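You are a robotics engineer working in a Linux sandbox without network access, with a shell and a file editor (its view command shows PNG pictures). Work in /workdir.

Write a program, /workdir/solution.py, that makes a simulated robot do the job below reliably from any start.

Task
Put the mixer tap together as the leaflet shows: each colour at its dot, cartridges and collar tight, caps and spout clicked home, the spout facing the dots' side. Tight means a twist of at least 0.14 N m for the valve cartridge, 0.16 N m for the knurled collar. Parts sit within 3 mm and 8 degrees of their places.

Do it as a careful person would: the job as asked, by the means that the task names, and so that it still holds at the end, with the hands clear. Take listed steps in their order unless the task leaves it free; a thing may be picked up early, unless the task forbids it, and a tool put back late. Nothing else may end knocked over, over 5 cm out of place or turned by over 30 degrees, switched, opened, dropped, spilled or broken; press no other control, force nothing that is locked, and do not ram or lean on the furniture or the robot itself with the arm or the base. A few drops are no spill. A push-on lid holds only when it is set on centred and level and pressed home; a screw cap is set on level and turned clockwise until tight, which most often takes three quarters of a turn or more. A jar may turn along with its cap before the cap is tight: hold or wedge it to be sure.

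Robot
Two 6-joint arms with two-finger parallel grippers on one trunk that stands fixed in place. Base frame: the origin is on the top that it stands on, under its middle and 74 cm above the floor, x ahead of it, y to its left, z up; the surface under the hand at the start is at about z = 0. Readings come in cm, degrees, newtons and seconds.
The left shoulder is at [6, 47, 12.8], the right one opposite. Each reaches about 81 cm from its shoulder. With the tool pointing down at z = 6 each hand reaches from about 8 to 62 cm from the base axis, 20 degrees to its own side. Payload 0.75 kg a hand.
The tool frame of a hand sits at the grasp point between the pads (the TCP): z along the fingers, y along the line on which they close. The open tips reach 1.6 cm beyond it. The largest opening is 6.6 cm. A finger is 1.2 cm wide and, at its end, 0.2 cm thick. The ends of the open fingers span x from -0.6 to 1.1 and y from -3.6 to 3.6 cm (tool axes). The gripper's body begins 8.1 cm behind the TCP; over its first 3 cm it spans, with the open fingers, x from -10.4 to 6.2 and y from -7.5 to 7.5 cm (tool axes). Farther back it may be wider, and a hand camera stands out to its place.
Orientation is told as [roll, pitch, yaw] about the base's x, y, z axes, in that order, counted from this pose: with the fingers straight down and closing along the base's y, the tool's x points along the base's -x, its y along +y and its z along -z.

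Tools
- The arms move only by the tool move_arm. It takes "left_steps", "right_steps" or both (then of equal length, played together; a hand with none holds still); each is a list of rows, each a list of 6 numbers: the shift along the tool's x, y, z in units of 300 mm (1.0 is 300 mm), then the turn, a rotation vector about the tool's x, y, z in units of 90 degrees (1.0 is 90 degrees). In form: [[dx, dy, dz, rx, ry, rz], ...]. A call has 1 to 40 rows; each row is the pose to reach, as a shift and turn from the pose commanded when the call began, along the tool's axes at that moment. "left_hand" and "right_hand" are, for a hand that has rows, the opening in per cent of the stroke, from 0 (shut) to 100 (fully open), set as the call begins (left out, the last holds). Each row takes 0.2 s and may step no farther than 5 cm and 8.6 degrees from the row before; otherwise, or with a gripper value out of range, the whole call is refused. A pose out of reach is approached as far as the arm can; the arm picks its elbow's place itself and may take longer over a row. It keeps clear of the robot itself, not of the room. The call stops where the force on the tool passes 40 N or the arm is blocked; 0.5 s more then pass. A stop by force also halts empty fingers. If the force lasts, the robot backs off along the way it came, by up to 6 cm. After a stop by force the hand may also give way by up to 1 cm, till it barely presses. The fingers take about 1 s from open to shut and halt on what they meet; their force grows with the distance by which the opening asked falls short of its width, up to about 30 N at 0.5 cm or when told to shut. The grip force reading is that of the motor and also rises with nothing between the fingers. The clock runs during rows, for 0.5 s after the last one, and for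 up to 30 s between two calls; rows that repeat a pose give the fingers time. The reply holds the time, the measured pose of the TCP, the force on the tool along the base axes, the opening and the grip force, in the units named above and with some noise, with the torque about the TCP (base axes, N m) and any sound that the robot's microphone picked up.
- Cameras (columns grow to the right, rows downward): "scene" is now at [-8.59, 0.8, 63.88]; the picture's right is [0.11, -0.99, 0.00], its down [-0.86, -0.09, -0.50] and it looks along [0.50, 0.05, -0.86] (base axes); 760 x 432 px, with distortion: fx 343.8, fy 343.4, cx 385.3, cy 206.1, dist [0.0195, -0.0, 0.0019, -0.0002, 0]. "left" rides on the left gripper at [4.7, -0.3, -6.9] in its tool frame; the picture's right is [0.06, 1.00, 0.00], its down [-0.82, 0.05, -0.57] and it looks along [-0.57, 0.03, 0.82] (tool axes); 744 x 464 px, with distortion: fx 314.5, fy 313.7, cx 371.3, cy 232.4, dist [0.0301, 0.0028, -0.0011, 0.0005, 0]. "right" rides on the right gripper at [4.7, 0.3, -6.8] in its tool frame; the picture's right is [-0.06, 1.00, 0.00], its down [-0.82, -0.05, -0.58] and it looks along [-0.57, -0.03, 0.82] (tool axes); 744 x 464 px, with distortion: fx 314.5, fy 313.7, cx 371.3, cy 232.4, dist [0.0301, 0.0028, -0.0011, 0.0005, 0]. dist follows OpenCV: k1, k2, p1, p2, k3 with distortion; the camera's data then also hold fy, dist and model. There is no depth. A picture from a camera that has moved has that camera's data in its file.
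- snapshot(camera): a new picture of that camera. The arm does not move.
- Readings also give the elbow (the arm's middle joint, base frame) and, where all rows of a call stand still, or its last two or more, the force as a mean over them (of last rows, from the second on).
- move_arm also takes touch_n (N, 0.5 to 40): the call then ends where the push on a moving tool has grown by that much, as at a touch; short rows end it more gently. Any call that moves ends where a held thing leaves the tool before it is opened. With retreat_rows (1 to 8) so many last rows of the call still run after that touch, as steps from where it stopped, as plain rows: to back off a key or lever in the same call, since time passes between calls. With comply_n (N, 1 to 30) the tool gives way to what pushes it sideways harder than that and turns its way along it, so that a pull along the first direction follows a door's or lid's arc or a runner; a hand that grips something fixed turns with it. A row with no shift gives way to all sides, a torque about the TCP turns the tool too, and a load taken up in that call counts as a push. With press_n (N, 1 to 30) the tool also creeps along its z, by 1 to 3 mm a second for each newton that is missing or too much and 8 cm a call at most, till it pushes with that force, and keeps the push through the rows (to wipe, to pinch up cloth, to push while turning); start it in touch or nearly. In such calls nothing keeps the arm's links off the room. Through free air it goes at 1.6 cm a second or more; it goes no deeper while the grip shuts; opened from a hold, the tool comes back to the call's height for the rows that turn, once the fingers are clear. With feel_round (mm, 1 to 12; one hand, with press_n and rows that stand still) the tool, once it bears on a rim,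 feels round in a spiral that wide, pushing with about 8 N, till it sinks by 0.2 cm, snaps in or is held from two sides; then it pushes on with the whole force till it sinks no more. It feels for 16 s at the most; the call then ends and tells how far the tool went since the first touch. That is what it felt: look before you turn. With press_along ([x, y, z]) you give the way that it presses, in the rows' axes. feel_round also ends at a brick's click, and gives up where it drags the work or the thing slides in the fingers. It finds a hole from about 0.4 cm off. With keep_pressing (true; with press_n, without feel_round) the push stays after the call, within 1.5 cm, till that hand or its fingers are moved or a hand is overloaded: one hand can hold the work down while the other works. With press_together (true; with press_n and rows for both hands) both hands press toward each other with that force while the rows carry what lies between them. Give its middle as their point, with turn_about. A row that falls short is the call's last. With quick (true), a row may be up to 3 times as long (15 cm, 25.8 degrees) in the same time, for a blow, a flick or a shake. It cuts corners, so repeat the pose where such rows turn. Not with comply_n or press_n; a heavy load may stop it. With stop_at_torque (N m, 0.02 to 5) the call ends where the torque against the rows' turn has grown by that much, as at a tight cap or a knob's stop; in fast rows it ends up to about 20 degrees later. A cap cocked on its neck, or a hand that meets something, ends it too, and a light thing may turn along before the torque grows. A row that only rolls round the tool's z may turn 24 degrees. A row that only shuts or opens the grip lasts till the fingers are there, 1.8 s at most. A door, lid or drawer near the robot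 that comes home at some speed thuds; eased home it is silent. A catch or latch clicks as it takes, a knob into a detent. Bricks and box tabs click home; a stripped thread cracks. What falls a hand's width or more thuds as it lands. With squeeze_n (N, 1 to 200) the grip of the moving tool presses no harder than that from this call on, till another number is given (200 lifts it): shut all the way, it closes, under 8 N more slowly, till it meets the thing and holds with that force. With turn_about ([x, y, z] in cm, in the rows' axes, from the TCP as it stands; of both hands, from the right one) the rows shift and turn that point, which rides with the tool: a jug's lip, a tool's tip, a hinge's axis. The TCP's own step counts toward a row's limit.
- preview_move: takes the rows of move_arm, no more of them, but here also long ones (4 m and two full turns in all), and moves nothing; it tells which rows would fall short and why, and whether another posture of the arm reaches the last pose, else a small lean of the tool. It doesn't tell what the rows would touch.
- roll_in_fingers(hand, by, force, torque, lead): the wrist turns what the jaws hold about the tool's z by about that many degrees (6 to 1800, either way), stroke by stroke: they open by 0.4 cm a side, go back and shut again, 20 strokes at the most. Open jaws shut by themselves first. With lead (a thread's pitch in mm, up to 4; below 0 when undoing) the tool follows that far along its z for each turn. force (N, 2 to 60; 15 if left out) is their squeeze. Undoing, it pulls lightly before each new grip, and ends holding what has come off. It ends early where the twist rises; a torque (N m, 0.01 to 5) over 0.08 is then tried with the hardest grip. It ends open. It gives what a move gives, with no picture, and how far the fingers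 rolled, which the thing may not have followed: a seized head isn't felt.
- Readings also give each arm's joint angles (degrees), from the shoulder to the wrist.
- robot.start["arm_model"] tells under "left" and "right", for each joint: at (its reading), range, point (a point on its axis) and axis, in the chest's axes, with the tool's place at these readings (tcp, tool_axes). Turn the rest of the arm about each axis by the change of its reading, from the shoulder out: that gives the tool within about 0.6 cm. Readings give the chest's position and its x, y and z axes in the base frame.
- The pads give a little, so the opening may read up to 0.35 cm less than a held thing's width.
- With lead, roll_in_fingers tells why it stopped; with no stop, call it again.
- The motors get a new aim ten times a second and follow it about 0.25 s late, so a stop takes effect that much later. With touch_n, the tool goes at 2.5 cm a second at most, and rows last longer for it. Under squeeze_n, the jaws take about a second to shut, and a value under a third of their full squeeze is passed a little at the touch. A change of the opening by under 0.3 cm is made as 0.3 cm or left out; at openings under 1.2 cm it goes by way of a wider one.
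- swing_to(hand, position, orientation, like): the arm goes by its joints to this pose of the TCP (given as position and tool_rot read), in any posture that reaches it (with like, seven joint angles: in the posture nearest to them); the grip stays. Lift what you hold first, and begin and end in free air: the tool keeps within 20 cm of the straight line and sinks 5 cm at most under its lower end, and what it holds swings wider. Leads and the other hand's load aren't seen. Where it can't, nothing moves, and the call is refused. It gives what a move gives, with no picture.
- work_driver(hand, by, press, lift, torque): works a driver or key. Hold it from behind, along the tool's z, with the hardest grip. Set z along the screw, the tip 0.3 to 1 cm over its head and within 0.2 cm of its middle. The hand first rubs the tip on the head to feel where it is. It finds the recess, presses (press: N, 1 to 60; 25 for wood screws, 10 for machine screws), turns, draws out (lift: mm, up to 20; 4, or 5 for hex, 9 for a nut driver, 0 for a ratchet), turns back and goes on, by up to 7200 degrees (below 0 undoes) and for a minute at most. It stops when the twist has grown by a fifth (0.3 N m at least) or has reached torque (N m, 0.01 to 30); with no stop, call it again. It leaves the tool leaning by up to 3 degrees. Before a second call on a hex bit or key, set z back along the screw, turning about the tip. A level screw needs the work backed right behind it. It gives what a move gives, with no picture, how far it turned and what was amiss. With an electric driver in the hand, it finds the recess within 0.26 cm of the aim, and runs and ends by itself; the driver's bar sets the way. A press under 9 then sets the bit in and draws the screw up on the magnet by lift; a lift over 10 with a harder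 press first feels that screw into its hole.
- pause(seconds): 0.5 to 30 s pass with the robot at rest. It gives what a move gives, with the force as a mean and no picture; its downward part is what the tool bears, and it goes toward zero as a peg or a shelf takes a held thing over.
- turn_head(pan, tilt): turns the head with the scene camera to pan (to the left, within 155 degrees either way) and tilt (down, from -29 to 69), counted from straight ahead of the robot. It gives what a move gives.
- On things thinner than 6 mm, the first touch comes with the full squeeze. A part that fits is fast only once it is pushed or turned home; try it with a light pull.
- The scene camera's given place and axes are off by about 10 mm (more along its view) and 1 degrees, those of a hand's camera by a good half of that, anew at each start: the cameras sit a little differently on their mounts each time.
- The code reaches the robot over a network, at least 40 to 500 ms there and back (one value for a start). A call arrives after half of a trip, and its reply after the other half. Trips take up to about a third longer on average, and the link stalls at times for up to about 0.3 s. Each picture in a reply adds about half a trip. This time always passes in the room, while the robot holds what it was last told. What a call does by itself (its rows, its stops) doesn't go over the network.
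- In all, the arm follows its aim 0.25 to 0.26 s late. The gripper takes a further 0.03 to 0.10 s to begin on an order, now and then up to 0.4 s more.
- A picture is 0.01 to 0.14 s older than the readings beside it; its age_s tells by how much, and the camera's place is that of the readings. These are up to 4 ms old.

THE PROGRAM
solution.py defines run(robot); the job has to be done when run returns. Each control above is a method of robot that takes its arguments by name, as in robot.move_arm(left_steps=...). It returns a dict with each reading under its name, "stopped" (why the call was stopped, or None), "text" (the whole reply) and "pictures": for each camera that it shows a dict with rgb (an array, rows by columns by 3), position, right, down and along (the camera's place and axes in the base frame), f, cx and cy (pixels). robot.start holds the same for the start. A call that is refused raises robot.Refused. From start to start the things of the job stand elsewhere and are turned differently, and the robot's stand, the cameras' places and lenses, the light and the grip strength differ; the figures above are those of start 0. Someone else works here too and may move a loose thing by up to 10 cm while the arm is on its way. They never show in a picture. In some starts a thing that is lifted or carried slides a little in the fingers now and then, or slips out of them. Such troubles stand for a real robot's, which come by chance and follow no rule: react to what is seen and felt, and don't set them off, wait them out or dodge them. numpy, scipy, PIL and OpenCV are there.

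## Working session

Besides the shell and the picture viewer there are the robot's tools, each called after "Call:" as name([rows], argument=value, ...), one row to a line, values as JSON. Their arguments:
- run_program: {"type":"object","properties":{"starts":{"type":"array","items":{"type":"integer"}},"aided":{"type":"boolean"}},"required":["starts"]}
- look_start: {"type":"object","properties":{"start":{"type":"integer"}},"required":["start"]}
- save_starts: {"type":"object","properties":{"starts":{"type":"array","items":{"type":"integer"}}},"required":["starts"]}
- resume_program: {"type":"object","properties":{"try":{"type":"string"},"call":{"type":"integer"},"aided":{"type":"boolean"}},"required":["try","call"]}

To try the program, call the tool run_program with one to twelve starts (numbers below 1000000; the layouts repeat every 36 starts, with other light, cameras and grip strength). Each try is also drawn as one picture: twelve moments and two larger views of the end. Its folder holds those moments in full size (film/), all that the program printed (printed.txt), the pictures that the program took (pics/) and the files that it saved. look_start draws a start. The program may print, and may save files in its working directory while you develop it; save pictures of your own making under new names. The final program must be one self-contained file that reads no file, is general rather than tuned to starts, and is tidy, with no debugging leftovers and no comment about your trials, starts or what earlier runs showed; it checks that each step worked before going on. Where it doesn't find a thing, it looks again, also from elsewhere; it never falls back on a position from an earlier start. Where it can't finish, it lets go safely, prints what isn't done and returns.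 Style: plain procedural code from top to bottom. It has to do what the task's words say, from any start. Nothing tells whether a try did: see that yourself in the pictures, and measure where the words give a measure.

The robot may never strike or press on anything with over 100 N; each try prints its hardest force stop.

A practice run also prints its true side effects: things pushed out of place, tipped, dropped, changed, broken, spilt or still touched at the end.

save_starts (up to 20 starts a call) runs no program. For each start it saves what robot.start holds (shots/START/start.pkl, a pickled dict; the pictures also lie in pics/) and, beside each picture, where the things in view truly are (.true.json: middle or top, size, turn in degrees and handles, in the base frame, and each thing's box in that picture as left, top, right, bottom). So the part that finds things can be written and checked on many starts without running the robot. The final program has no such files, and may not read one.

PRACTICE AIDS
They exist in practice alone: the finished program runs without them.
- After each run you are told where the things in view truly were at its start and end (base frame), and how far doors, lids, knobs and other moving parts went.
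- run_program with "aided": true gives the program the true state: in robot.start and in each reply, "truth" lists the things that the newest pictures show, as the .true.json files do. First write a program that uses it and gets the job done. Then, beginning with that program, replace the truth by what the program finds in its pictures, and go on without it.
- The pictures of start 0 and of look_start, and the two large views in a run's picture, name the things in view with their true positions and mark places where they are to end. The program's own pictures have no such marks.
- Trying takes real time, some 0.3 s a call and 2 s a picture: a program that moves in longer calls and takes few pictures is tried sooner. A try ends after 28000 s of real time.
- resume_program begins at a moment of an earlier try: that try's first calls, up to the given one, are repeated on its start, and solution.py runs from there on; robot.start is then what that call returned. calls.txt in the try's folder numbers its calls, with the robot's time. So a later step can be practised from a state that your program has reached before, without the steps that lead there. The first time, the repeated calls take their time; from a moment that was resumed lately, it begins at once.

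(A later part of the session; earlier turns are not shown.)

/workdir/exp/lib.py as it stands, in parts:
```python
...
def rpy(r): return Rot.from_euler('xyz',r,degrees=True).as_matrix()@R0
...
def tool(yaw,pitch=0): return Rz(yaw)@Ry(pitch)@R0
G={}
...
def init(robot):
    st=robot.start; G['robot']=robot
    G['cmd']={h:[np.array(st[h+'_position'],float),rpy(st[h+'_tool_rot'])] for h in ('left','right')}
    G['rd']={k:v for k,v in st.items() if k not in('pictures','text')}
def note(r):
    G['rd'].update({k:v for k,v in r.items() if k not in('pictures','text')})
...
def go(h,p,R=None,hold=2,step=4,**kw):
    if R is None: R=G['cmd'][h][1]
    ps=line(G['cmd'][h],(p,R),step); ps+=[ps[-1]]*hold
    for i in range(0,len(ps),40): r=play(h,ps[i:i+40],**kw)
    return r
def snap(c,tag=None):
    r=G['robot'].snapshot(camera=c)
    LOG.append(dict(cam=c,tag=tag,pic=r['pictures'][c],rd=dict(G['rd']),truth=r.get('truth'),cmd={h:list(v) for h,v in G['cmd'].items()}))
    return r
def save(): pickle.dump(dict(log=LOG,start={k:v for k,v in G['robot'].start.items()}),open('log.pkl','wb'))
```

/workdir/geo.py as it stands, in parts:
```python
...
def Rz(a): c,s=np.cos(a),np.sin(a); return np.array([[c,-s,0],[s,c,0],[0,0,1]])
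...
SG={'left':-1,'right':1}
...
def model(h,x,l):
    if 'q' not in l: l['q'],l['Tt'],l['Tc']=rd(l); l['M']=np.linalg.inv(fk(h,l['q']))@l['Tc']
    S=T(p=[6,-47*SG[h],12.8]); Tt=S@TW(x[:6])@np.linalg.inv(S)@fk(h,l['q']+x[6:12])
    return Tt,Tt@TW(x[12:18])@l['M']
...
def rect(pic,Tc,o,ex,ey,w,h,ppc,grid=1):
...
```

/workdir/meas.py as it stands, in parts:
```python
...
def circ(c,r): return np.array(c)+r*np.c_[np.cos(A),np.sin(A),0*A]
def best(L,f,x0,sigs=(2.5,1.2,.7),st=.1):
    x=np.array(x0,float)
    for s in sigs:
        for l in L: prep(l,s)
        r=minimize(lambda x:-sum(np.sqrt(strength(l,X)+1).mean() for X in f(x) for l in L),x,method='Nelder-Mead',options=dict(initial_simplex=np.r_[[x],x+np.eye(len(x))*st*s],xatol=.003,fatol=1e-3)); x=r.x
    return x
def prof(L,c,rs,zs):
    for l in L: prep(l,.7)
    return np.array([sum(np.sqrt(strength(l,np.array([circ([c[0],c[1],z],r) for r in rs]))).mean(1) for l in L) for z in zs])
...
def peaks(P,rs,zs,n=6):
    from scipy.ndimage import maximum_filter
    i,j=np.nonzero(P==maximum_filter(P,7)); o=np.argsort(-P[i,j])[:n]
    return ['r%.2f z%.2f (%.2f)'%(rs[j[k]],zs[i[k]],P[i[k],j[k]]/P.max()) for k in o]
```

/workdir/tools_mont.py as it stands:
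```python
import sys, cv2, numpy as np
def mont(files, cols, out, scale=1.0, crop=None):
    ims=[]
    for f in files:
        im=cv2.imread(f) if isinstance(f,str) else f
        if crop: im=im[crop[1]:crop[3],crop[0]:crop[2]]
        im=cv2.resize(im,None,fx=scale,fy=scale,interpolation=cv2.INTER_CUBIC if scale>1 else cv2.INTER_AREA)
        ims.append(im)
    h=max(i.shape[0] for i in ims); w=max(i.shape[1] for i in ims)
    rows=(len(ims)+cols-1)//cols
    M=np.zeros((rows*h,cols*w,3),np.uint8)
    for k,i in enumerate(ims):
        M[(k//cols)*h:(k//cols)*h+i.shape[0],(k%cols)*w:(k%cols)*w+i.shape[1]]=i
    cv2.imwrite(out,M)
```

View /workdir/tmp/m.png

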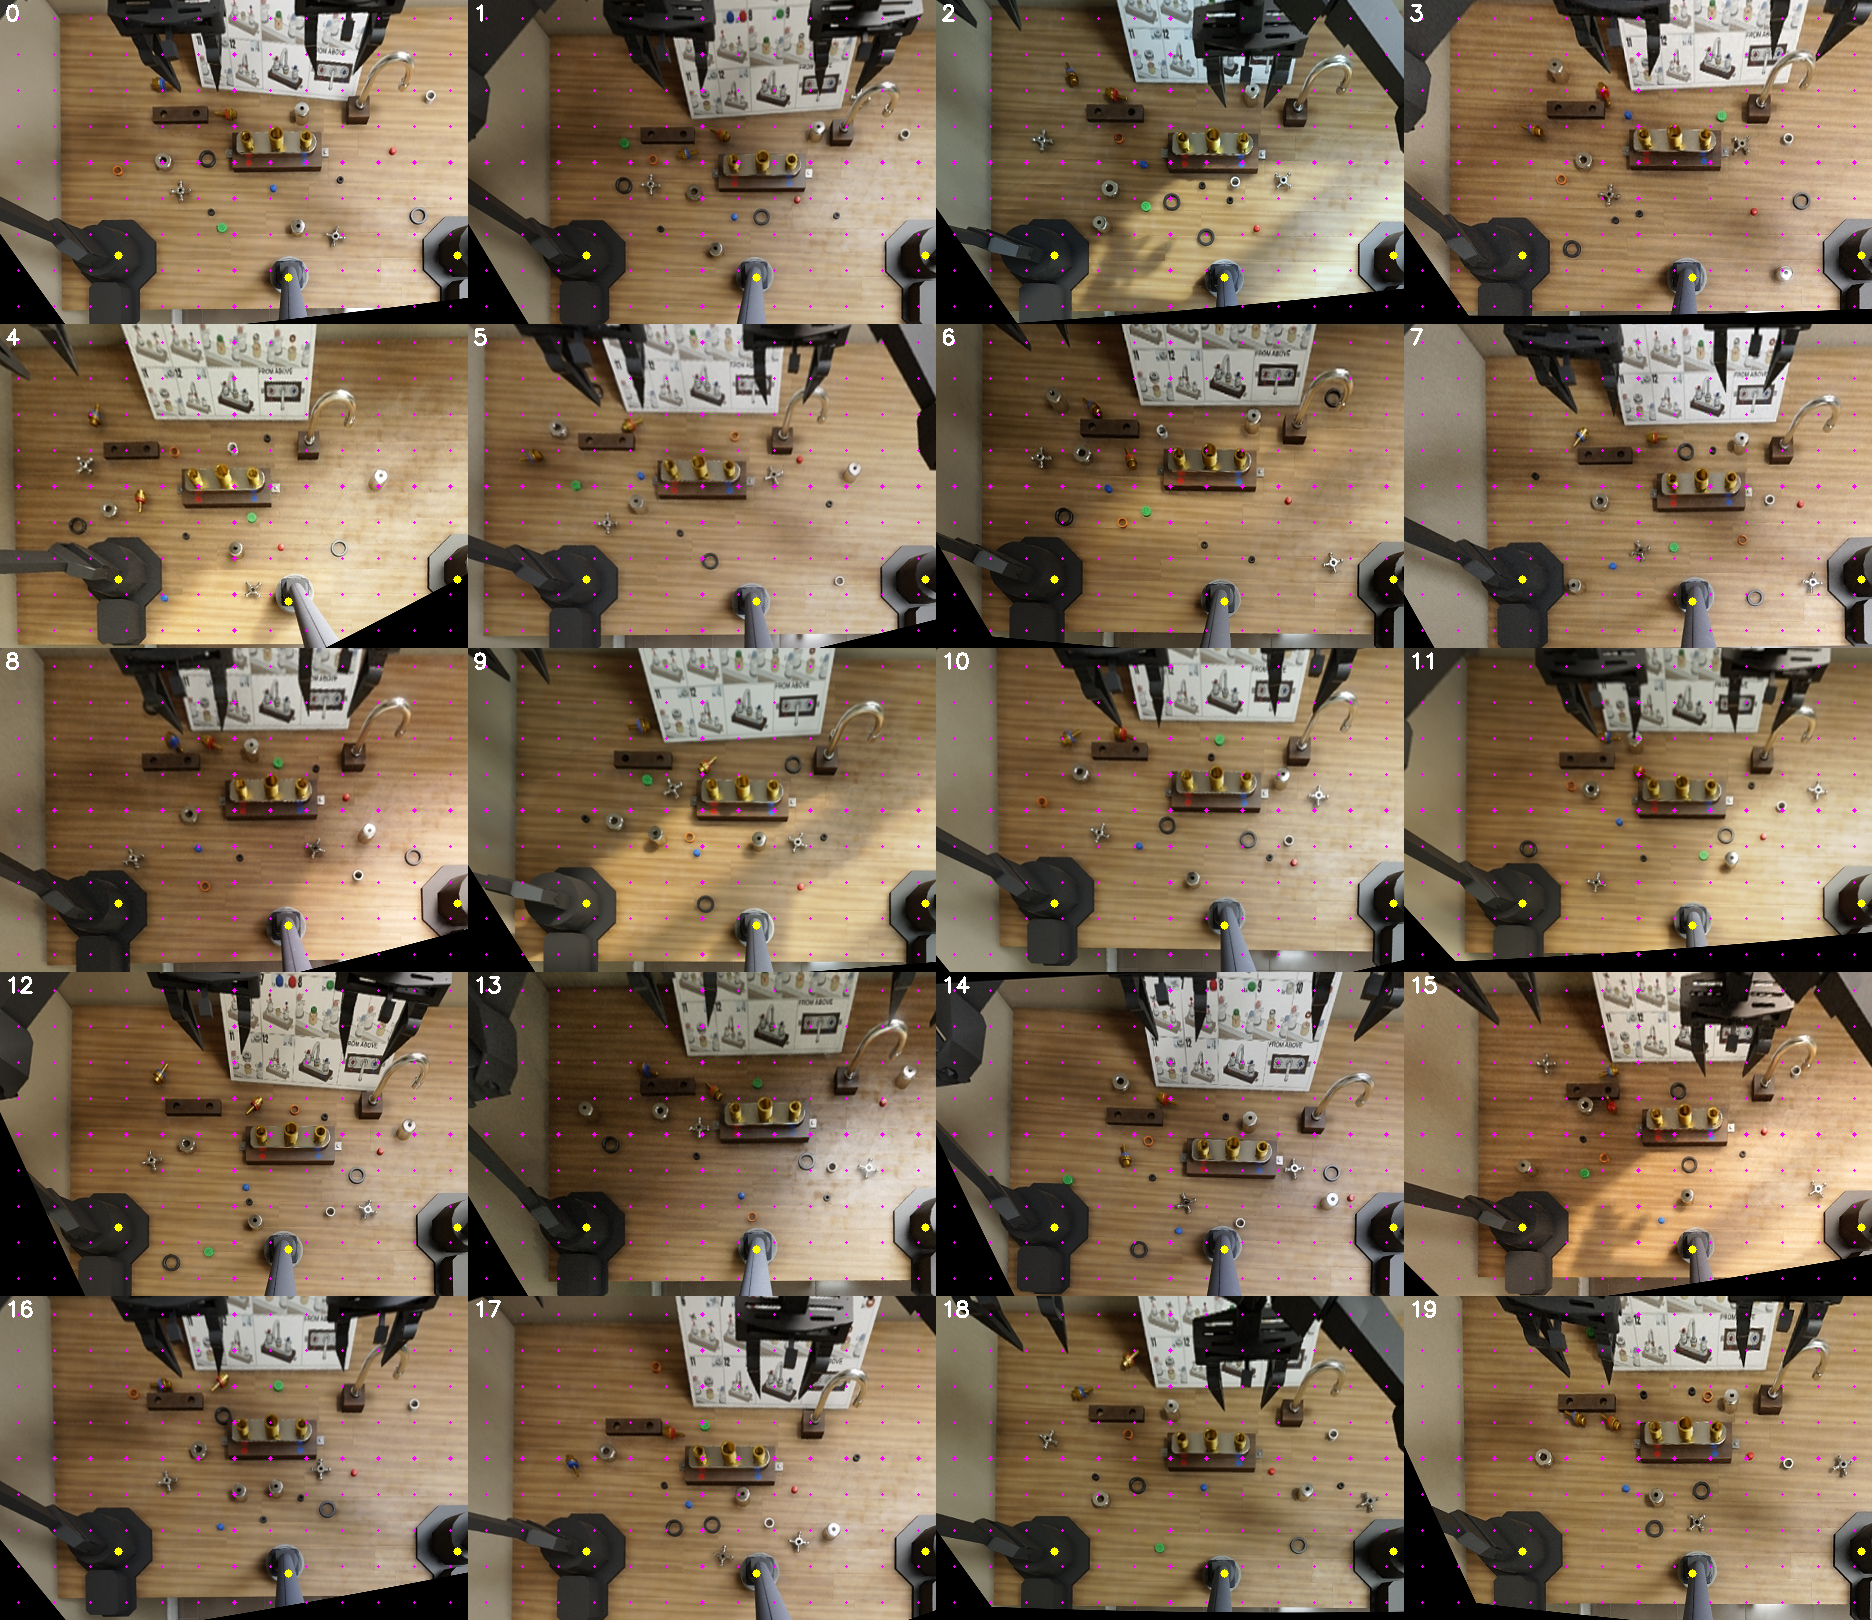

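```bash
cd /workdir
python3 - <<'E'
from meas import *
D=pickle.load(open('runs/006_start0/cal.pkl','rb'))
E=pickle.load(open('runs/007_start0/log.pkl','rb'))
for l in E['log']: l['Ttool'],l['Tcam']=model(l['cam'],D['cal'][l['cam']],l)
pickle.dump(E,open('runs/007_start0/cal.pkl','wb'))
Tr=E['start']['truth']; ims=[]
for i in (0,1,2,3,8,10,11,14,15):
    t=Tr[i]; L=[l for l in E['log'] if l['tag']==i]
    for l in (L[0],L[3]):
        c=np.array(t['centre']); d=c-l['Tcam'][:3,3]; d/=np.linalg.norm(d); ex=np.cross(d,[0,0,1]); ex/=np.linalg.norm(ex); ey=np.cross(d,ex)
        w=max(max(t['size'])+1,3.4); ims.append(rect(l['pic'],l['Tcam'],c,ex,ey,w,w,310/w,grid=0))
mont(ims,6,'tmp/m.png')
mont([cv2.rotate(l['pic']['rgb'][:,:,::-1].copy(),cv2.ROTATE_180) for l in E['log'][-7:]],4,'tmp/m2.png',.6)
E
```

```text
(no output)
```

View /workdir/tmp/m.png

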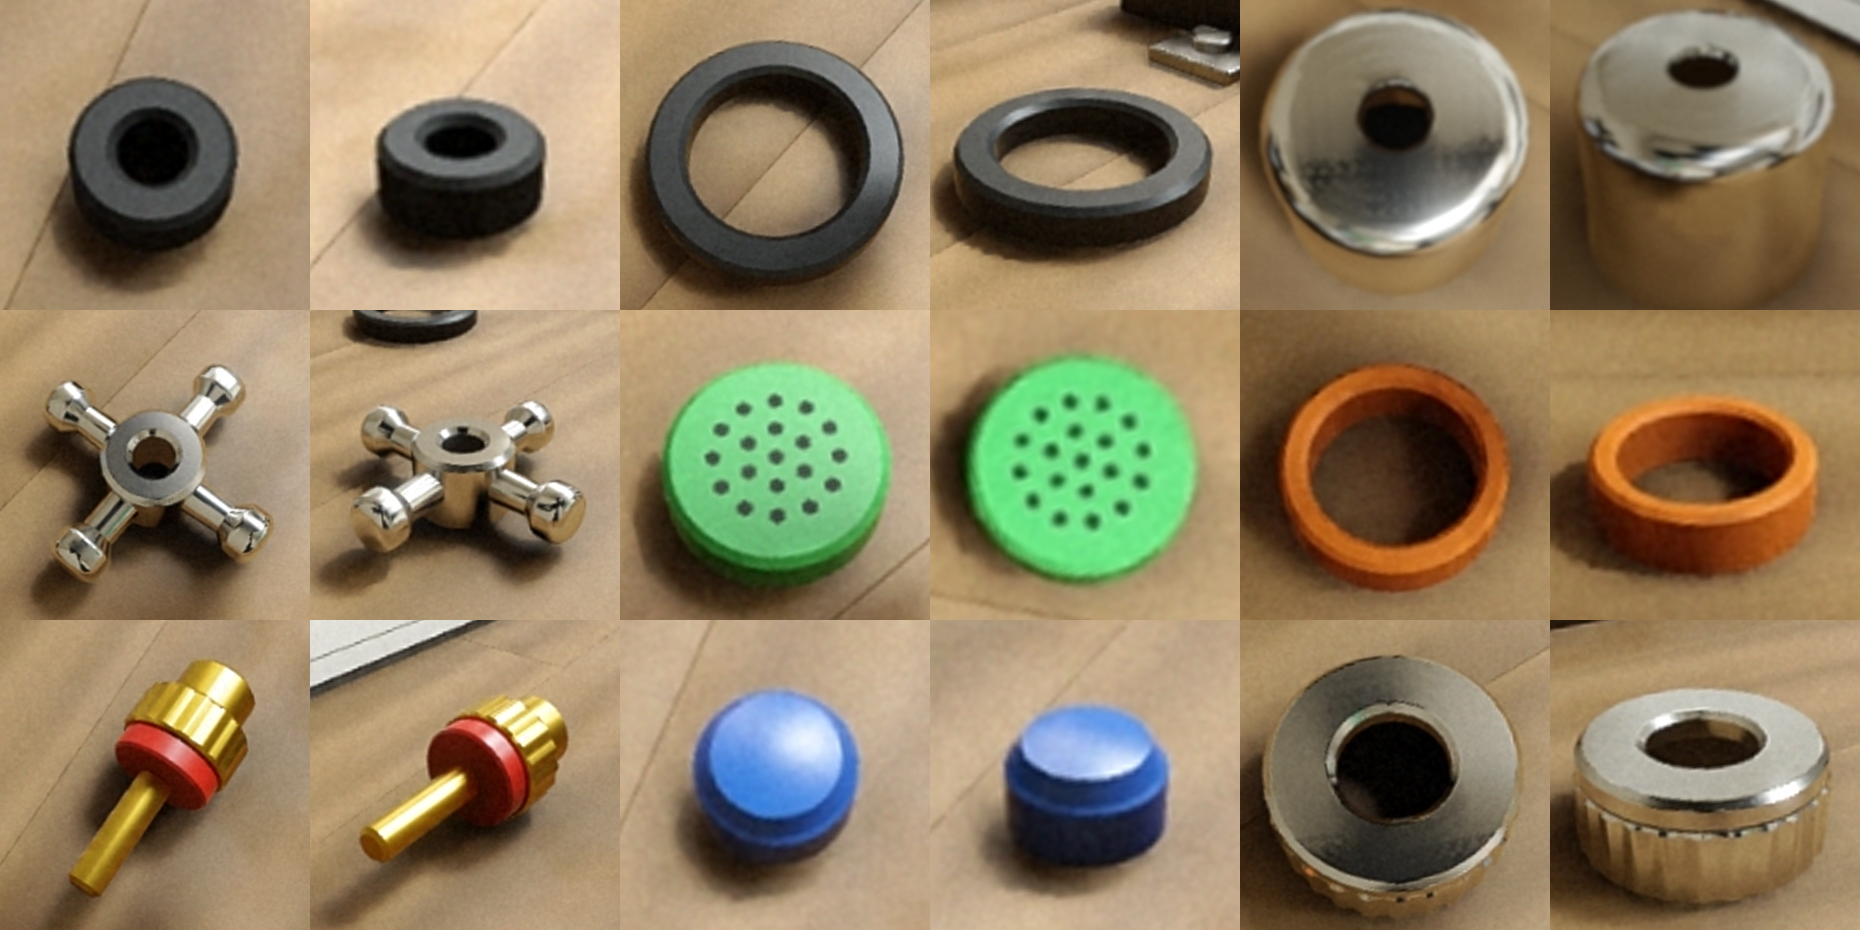

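```bash
cd /workdir; python3 - <<'E'
from meas import *
E=pickle.load(open('runs/007_start0/cal.pkl','rb')); F=pickle.load(open('runs/005_start0/cal.pkl','rb'))
Tr=E['start']['truth']; ims=[]
for i,r0 in ((0,.9),(1,2.2),(2,.5),(3,.5),(8,1.2),(10,1.),(14,.7),(15,1.),(9,1.)):
    t=Tr[i]; L=[l for l in E['log'] if l['tag']==i and np.linalg.norm(l['Tcam'][:3,3]-t['centre'])<17]+[l for l in F['log'] if l['tag']==t['name'] and np.linalg.norm(l['Tcam'][:3,3]-t['centre'])<17]
    c=np.array(t['centre']); h=t['size'][2]
    x=best(L,lambda x:[circ(x[:3],x[3])],[c[0],c[1],h,r0],sigs=(1.5,.7),st=.04)
    rs=np.arange(.2,2.5,.02); zs=np.arange(-.3,h+.5,.03); P=prof(L,x,rs,zs); print(t['name'],len(L),c,x,peaks(P,rs,zs,7))
L=[l for l in E['log'] if l['tag']==11]
a=np.radians(87); ax=np.array([np.cos(a),np.sin(a),0]); ey=np.array([np.sin(a),-np.cos(a),0])
for l in L[:3]: ims.append(rect(l['pic'],l['Tcam'],[44.5,16.8,1.4],-ey*0+ax,ey,8,4,75,grid=.5))
L=[l for l in E['log'] if l['tag']==3]
for l in L[:3]: ims.append(rect(l['pic'],l['Tcam'],[23.8,29.4,1.0],Rz(np.radians(2))[:,0],-Rz(np.radians(2))[:,1],8,4,75,grid=.5))
for l in E['log'][-7:-4]: ims.append(rect(l['pic'],l['Tcam'],[45,-23,8],[0,-1,0],[0,0,-1],17,17,35,grid=1))
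M=[np.hstack([cv2.resize(x,(600,x.shape[0])) for x in ims[k:k+3]]) for k in (0,3,6)]
cv2.imwrite('tmp/m.png',np.vstack(M))
print([t for l in E['log'] for t in l['truth'] if t['name'].startswith('tap')][:1])
E
```

```text
seat seal 6 [18.2 21.3  0.4] [18.23 21.29  0.64  0.86] ['r0.86 z0.63 (1.00)', 'r0.46 z0.63 (0.92)', 'r0.64 z1.11 (0.47)', 'r1.30 z-0.30 (0.41)', 'r0.66 z-0.06 (0.39)', 'r1.18 z0.72 (0.22)', 'r1.50 z1.05 (0.18)']
base ring 6 [32.9 22.3  0.4] [32.91 22.27  0.73  2.23] ['r1.64 z0.75 (1.00)', 'r2.24 z0.72 (0.97)', 'r1.58 z0.09 (0.56)', 'r1.38 z-0.27 (0.52)', 'r1.10 z-0.03 (0.50)', 'r1.08 z0.27 (0.48)', 'r2.24 z-0.30 (0.47)']
valve shroud 4 [44.1 -3.7  1.7] [44.1  -3.69  3.45  0.52] ['r0.52 z3.45 (1.00)', 'r1.90 z3.06 (0.76)', 'r1.74 z3.21 (0.67)', 'r1.58 z3.42 (0.66)', 'r1.66 z3.00 (0.56)', 'r1.70 z2.85 (0.55)', 'r1.74 z2.40 (0.48)']
cross handle 6 [23.8 29.4  0.8] [23.8  29.45  1.48  0.58] ['r0.46 z1.32 (1.00)', 'r0.58 z1.47 (0.96)', 'r0.98 z1.47 (0.83)', 'r1.06 z1.26 (0.70)', 'r0.84 z0.48 (0.50)', 'r0.30 z0.69 (0.49)', 'r0.72 z0.72 (0.48)']
flow strainer 5 [13.9 18.3  0.4] [13.83 18.26  0.63  1.22] ['r1.22 z0.63 (1.00)', 'r1.64 z-0.27 (0.44)', 'r0.98 z-0.30 (0.44)', 'r0.20 z0.78 (0.42)', 'r0.46 z0.57 (0.36)', 'r0.20 z-0.21 (0.36)', 'r0.20 z1.29 (0.35)']
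spout seal 6 [29.9 47.1  0.4] [29.86 47.21  0.68  1.11] ['r1.12 z0.69 (1.00)', 'r1.18 z0.03 (0.64)', 'r1.40 z0.21 (0.58)', 'r0.54 z-0.03 (0.32)', 'r0.20 z1.23 (0.24)', 'r0.20 z-0.24 (0.24)', 'r0.42 z0.87 (0.23)']
index cap 6 [24.6  4.2  0.6] [24.6   4.15  1.04  0.71] ['r0.70 z1.05 (1.00)', 'r0.92 z0.72 (0.88)', 'r0.90 z-0.00 (0.62)', 'r1.16 z-0.24 (0.45)', 'r0.62 z-0.30 (0.34)', 'r0.44 z0.24 (0.33)', 'r0.28 z-0.21 (0.27)']
knurled collar 6 [31.9 33.9  0.9] [31.88 34.05  1.67  1.02] ['r1.02 z1.68 (1.00)', 'r2.08 z1.68 (0.89)', 'r1.06 z1.14 (0.71)', 'r0.80 z2.22 (0.54)', 'r1.64 z-0.12 (0.45)', 'r1.86 z0.06 (0.39)', 'r1.96 z-0.30 (0.38)']
spout bush 2 [ 48.9 -38.7   0.7] [ 48.95 -38.72   1.47   0.96] ['r0.96 z1.47 (1.00)', 'r1.28 z1.47 (0.78)', 'r0.84 z0.69 (0.64)', 'r1.32 z0.54 (0.62)', 'r1.18 z0.87 (0.61)', 'r0.96 z0.21 (0.55)', 'r0.66 z-0.09 (0.30)']
[]
```

View /workdir/tmp/m.png

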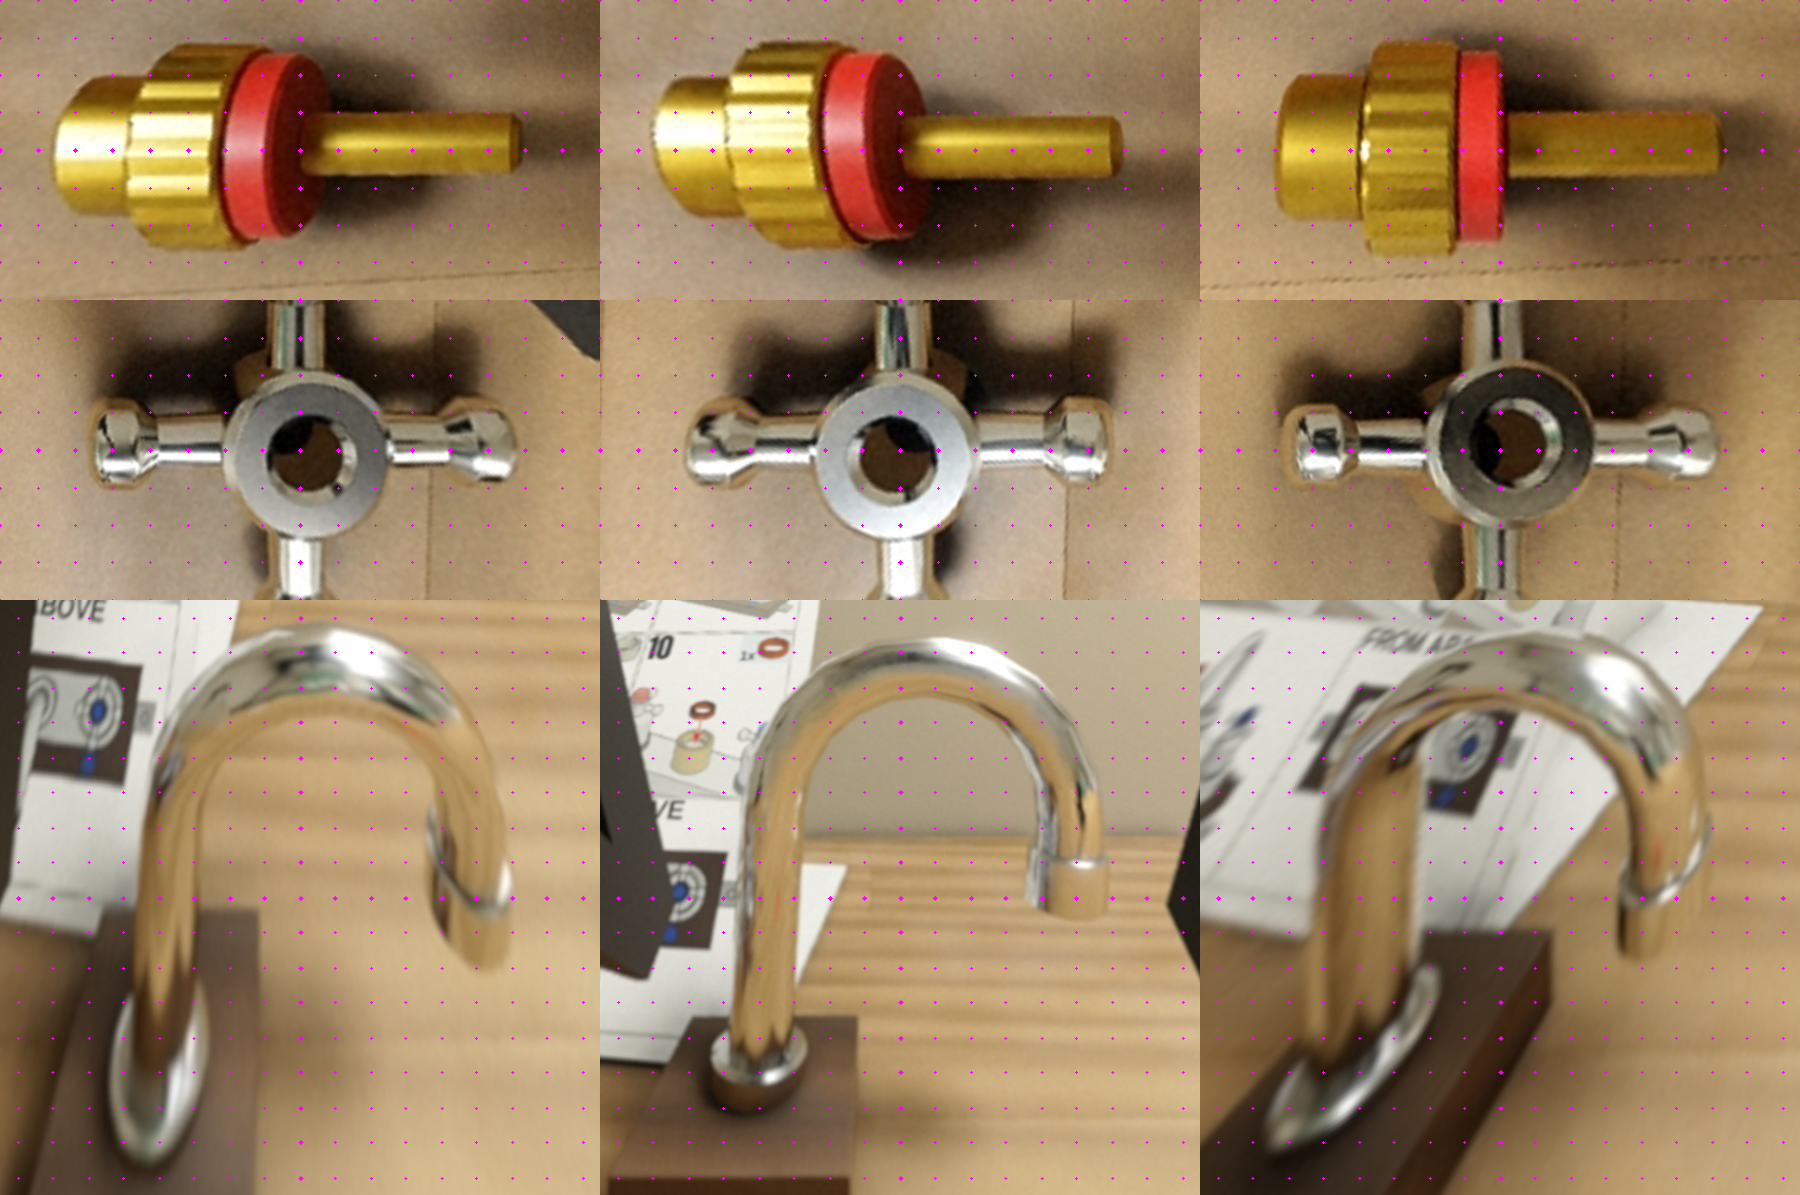

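```bash
cd /workdir
python3 - <<'E'
from meas import *
ims=[]
for s,i in ((0,1),(0,3),(0,4),(1,40),(1,42),(1,43)):
    l=pickle.load(open(f'runs/006_start{s}/cal.pkl','rb'))['log'][i]
    im=l['pic']['rgb'][100:464,60:690,::-1]; ims.append(((im/255.)**.5*255).astype(np.uint8)); print(l['cam'],l['rd'][l['cam']+'_gripper_width'])
mont(ims,3,'tmp/m.png')
E
```

```text
left 6.6
left 2.6
left 1.0
right 6.59
right 2.6
right 1.01
```

View /workdir/tmp/m.png

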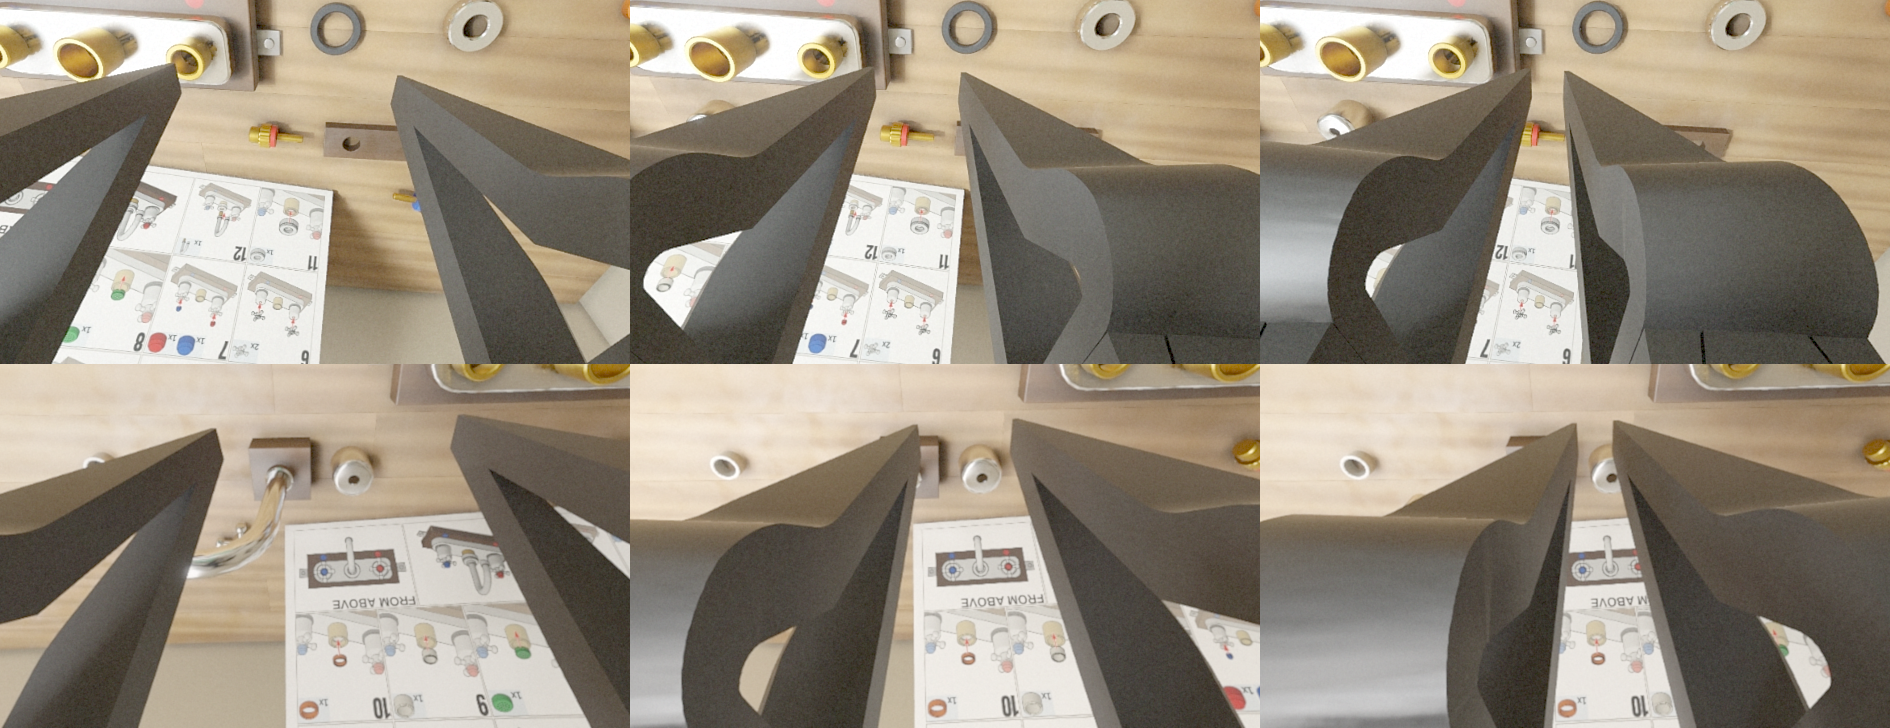

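```bash
cd /workdir; cat > exp/e7.py <<'E'
def run(robot):
    init(robot)
    def sw(h,p,o):
        note(robot.swing_to(hand=h,position=p,orientation=o)); G['cmd'][h]=[np.array(p,float),rpy(o)]
    sw('right',[30,-22,24],[0,0,0]); sw('left',[30,14,22],[0,0,0])
    sw('left',[30,14,22],[0,0,0])
    go('right',[30,-16,22],tool(90,-55),step=2)
    for a,w in ((0,100),(-90,40),(90,100)):
        go('left',[30,14,22],tool(a),left_hand=w,hold=5); snap('right',a); snap('left',a)
    go('right',[30,-12,19],tool(90,-55),step=2)
    go('left',[30,2,20],tool(90),left_hand=40,hold=5); snap('right',1); snap('left',1)
    go('left',[30,2,20],tool(0),left_hand=40,hold=5); snap('right',1); snap('left',1)
    save()
E
cat exp/lib.py exp/e7.py > solution.py
cat > fing.py <<'E'
from meas import *
def lines(g,w):
    out=[]
    for s in(-1,1):
        m=np.array([1,s,1]); o=np.array([0,s*w/2,0]); A,B,C,Dd,E,F=g.reshape(6,3)
        for a,b in((A,B),(C,Dd),(E,F)): out.append(np.linspace(a*m+o,b*m+o,30))
    return out
data=[]
for s in (0,1,7):
    D=pickle.load(open(f'runs/006_start{s}/cal.pkl','rb'))
    for h in SG:
        L=[l for l in D['log'] if l['cam']==h]; op=[l for l in L if l['rd'][h+'_gripper_width']>6.5]
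        mean=np.mean([np.log(l['pic']['rgb'].mean(2)+20) for l in op],0).astype(np.float32)
        ims=[(mean,6.6)]+[(np.log(l['pic']['rgb'].mean(2)+20).astype(np.float32),l['rd'][h+'_gripper_width']) for l in L if l['tag'] in('w70','w40','w15')]
        M=np.linalg.inv(L[0]['Ttool'])@L[0]['Tcam']
        data.append(dict(pic=L[0]['pic'],M=M,ims=ims))
# tips from dark mask
def tips(im):
    m=(im<np.log(95)).astype(np.uint8); m[:120]=0; m=cv2.morphologyEx(m,cv2.MORPH_OPEN,np.ones((3,3)))
    n,lab=cv2.connectedComponents(m); out=[]
    for x,s in((5,1),(738,-1)):
        k=np.bincount(lab[230:,x][lab[230:,x]>0]).argmax(); v,u=np.nonzero(lab==k); i=np.argmin(v-s*.6*u); out.append((u[i],v[i]))
    return np.array(out,float)
if __name__=='__main__':
  for d in data:
    t=tips(d['ims'][0][0]); r=np.c_[und(d['pic'],t),[1,1]]@d['M'][:3,:3].T; P=d['M'][:3,3]+r*((1.6-d['M'][2,3])/r[:,2])[:,None]; print(t.ravel(),P.ravel())
  d=data[0]; ims=[]
  for im,w in d['ims'][:3:2]:
    im=cv2.cvtColor(np.clip((im-3.3)*110,0,255).astype(np.uint8),cv2.COLOR_GRAY2BGR)
    for x in range(0,744,50):
        for y in range(0,464,50): cv2.circle(im,(x,y),1,(0,0,255),-1)
    ims.append(im)
  mont(ims,2,'tmp/m2.png',1.2)
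E
python3 fing.py
```

```text
[234. 163. 457. 176.] [ 1.01 -3.36  1.6   0.75  3.22  1.6 ]
[210. 181. 502. 165.] [ 0.95 -3.31  1.6   0.87  3.27  1.6 ]
[236. 166. 389. 184.] [ 0.87 -3.2   1.6   0.44  1.18  1.6 ]
[276. 165. 504. 144.] [ 0.51 -3.26  1.6   1.18  2.88  1.6 ]
[231. 181. 476. 193.] [ 1.14 -3.24  1.6   0.81  3.34  1.6 ]
[250. 189. 500. 173.] [ 1.07 -3.07  1.6   0.69  3.47  1.6 ]
```

Call:
run_program(starts=[0], aided=true)

```text
start 0: the program ran to its end; ended at 35 s after 20 calls; force stops 0; side effects: none; picture: runs/009_start0/film.png
truly, at the start (base frame, cm): seat seal middle [18.2, 21.3, 0.4], turned 157.0 degrees; base ring middle [32.9, 22.3, 0.4], turned 90.0 degrees; valve shroud middle [44.1, -3.7, 1.7], turned -103.0 degrees; cross handle middle [23.8, 29.4, 0.8], turned 92.0 degrees; seat seal middle [26.8, -14.3, 0.4], turned -156.0 degrees; base ring middle [16.7, -35.6, 0.4], turned -61.0 degrees; valve shroud middle [13.2, -2.5, 1.7], turned 75.0 degrees; cross handle middle [11.0, -12.7, 0.8], turned 168.0 degrees; flow strainer middle [13.9, 18.3, 0.4], turned -99.0 degrees; spout bush middle [48.9, -38.7, 0.7], turned -160.0 degrees; spout seal middle [29.9, 47.1, 0.4], turned -31.0 degrees; valve cartridge middle [44.5, 16.8, 1.4], turned 87.0 degrees; index cap middle [34.5, -28.8, 0.6], turned -41.0 degrees; valve cartridge middle [52.7, 33.7, 1.4], turned -101.0 degrees; index cap middle [24.6, 4.2, 0.6], turned -70.0 degrees; knurled collar middle [31.9, 33.9, 0.9], turned -108.0 degrees
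truly, at the end (base frame, cm): seat seal middle [18.2, 21.3, 0.4], turned 157.0 degrees; base ring middle [32.9, 22.3, 0.4], turned 90.0 degrees; valve shroud middle [44.1, -3.7, 1.7], turned -103.0 degrees; cross handle middle [23.8, 29.4, 0.8], turned 92.0 degrees; seat seal middle [26.8, -14.3, 0.4], turned -156.0 degrees; base ring middle [16.7, -35.6, 0.4], turned -61.0 degrees; valve shroud middle [13.2, -2.5, 1.7], turned 75.0 degrees; cross handle middle [11.0, -12.7, 0.8], turned 168.0 degrees; flow strainer middle [13.9, 18.3, 0.4], turned -99.0 degrees; spout bush middle [48.9, -38.7, 0.7], turned -160.0 degrees; spout seal middle [29.9, 47.1, 0.4], turned -31.0 degrees; valve cartridge middle [44.5, 16.8, 1.4], turned 87.0 degrees; index cap middle [34.5, -28.8, 0.6], turned -41.0 degrees; valve cartridge middle [52.7, 33.7, 1.4], turned -101.0 degrees; index cap middle [24.6, 4.2, 0.6], turned -70.0 degrees; knurled collar middle [31.9, 33.9, 0.9], turned -108.0 degrees
```

```bash
cd /workdir; python3 - <<'E'
from meas import *
D=pickle.load(open('runs/006_start0/cal.pkl','rb'))
E=pickle.load(open('runs/009_start0/log.pkl','rb')); L=E['log']
for l in L: l['Ttool'],l['Tcam']=model(l['cam'],D['cal'][l['cam']],l)
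ims=[]
for i,ax in ((0,0),(2,1),(4,1),(6,1),(8,0)):
    Tt=L[i+1]['Ttool']; ex=Tt[:3,ax]; w=26 if i<6 else 13
    im=rect(L[i]['pic'],L[i]['Tcam'],Tt[:3,3]-Tt[:3,2]*(10 if i<6 else 4),ex,Tt[:3,2],w,w,560/w,grid=2 if i<6 else 1); ims.append(((im/255.)**.6*255).astype(np.uint8))
mont(ims,3,'tmp/m.png')
E
```

```text
(no output)
```

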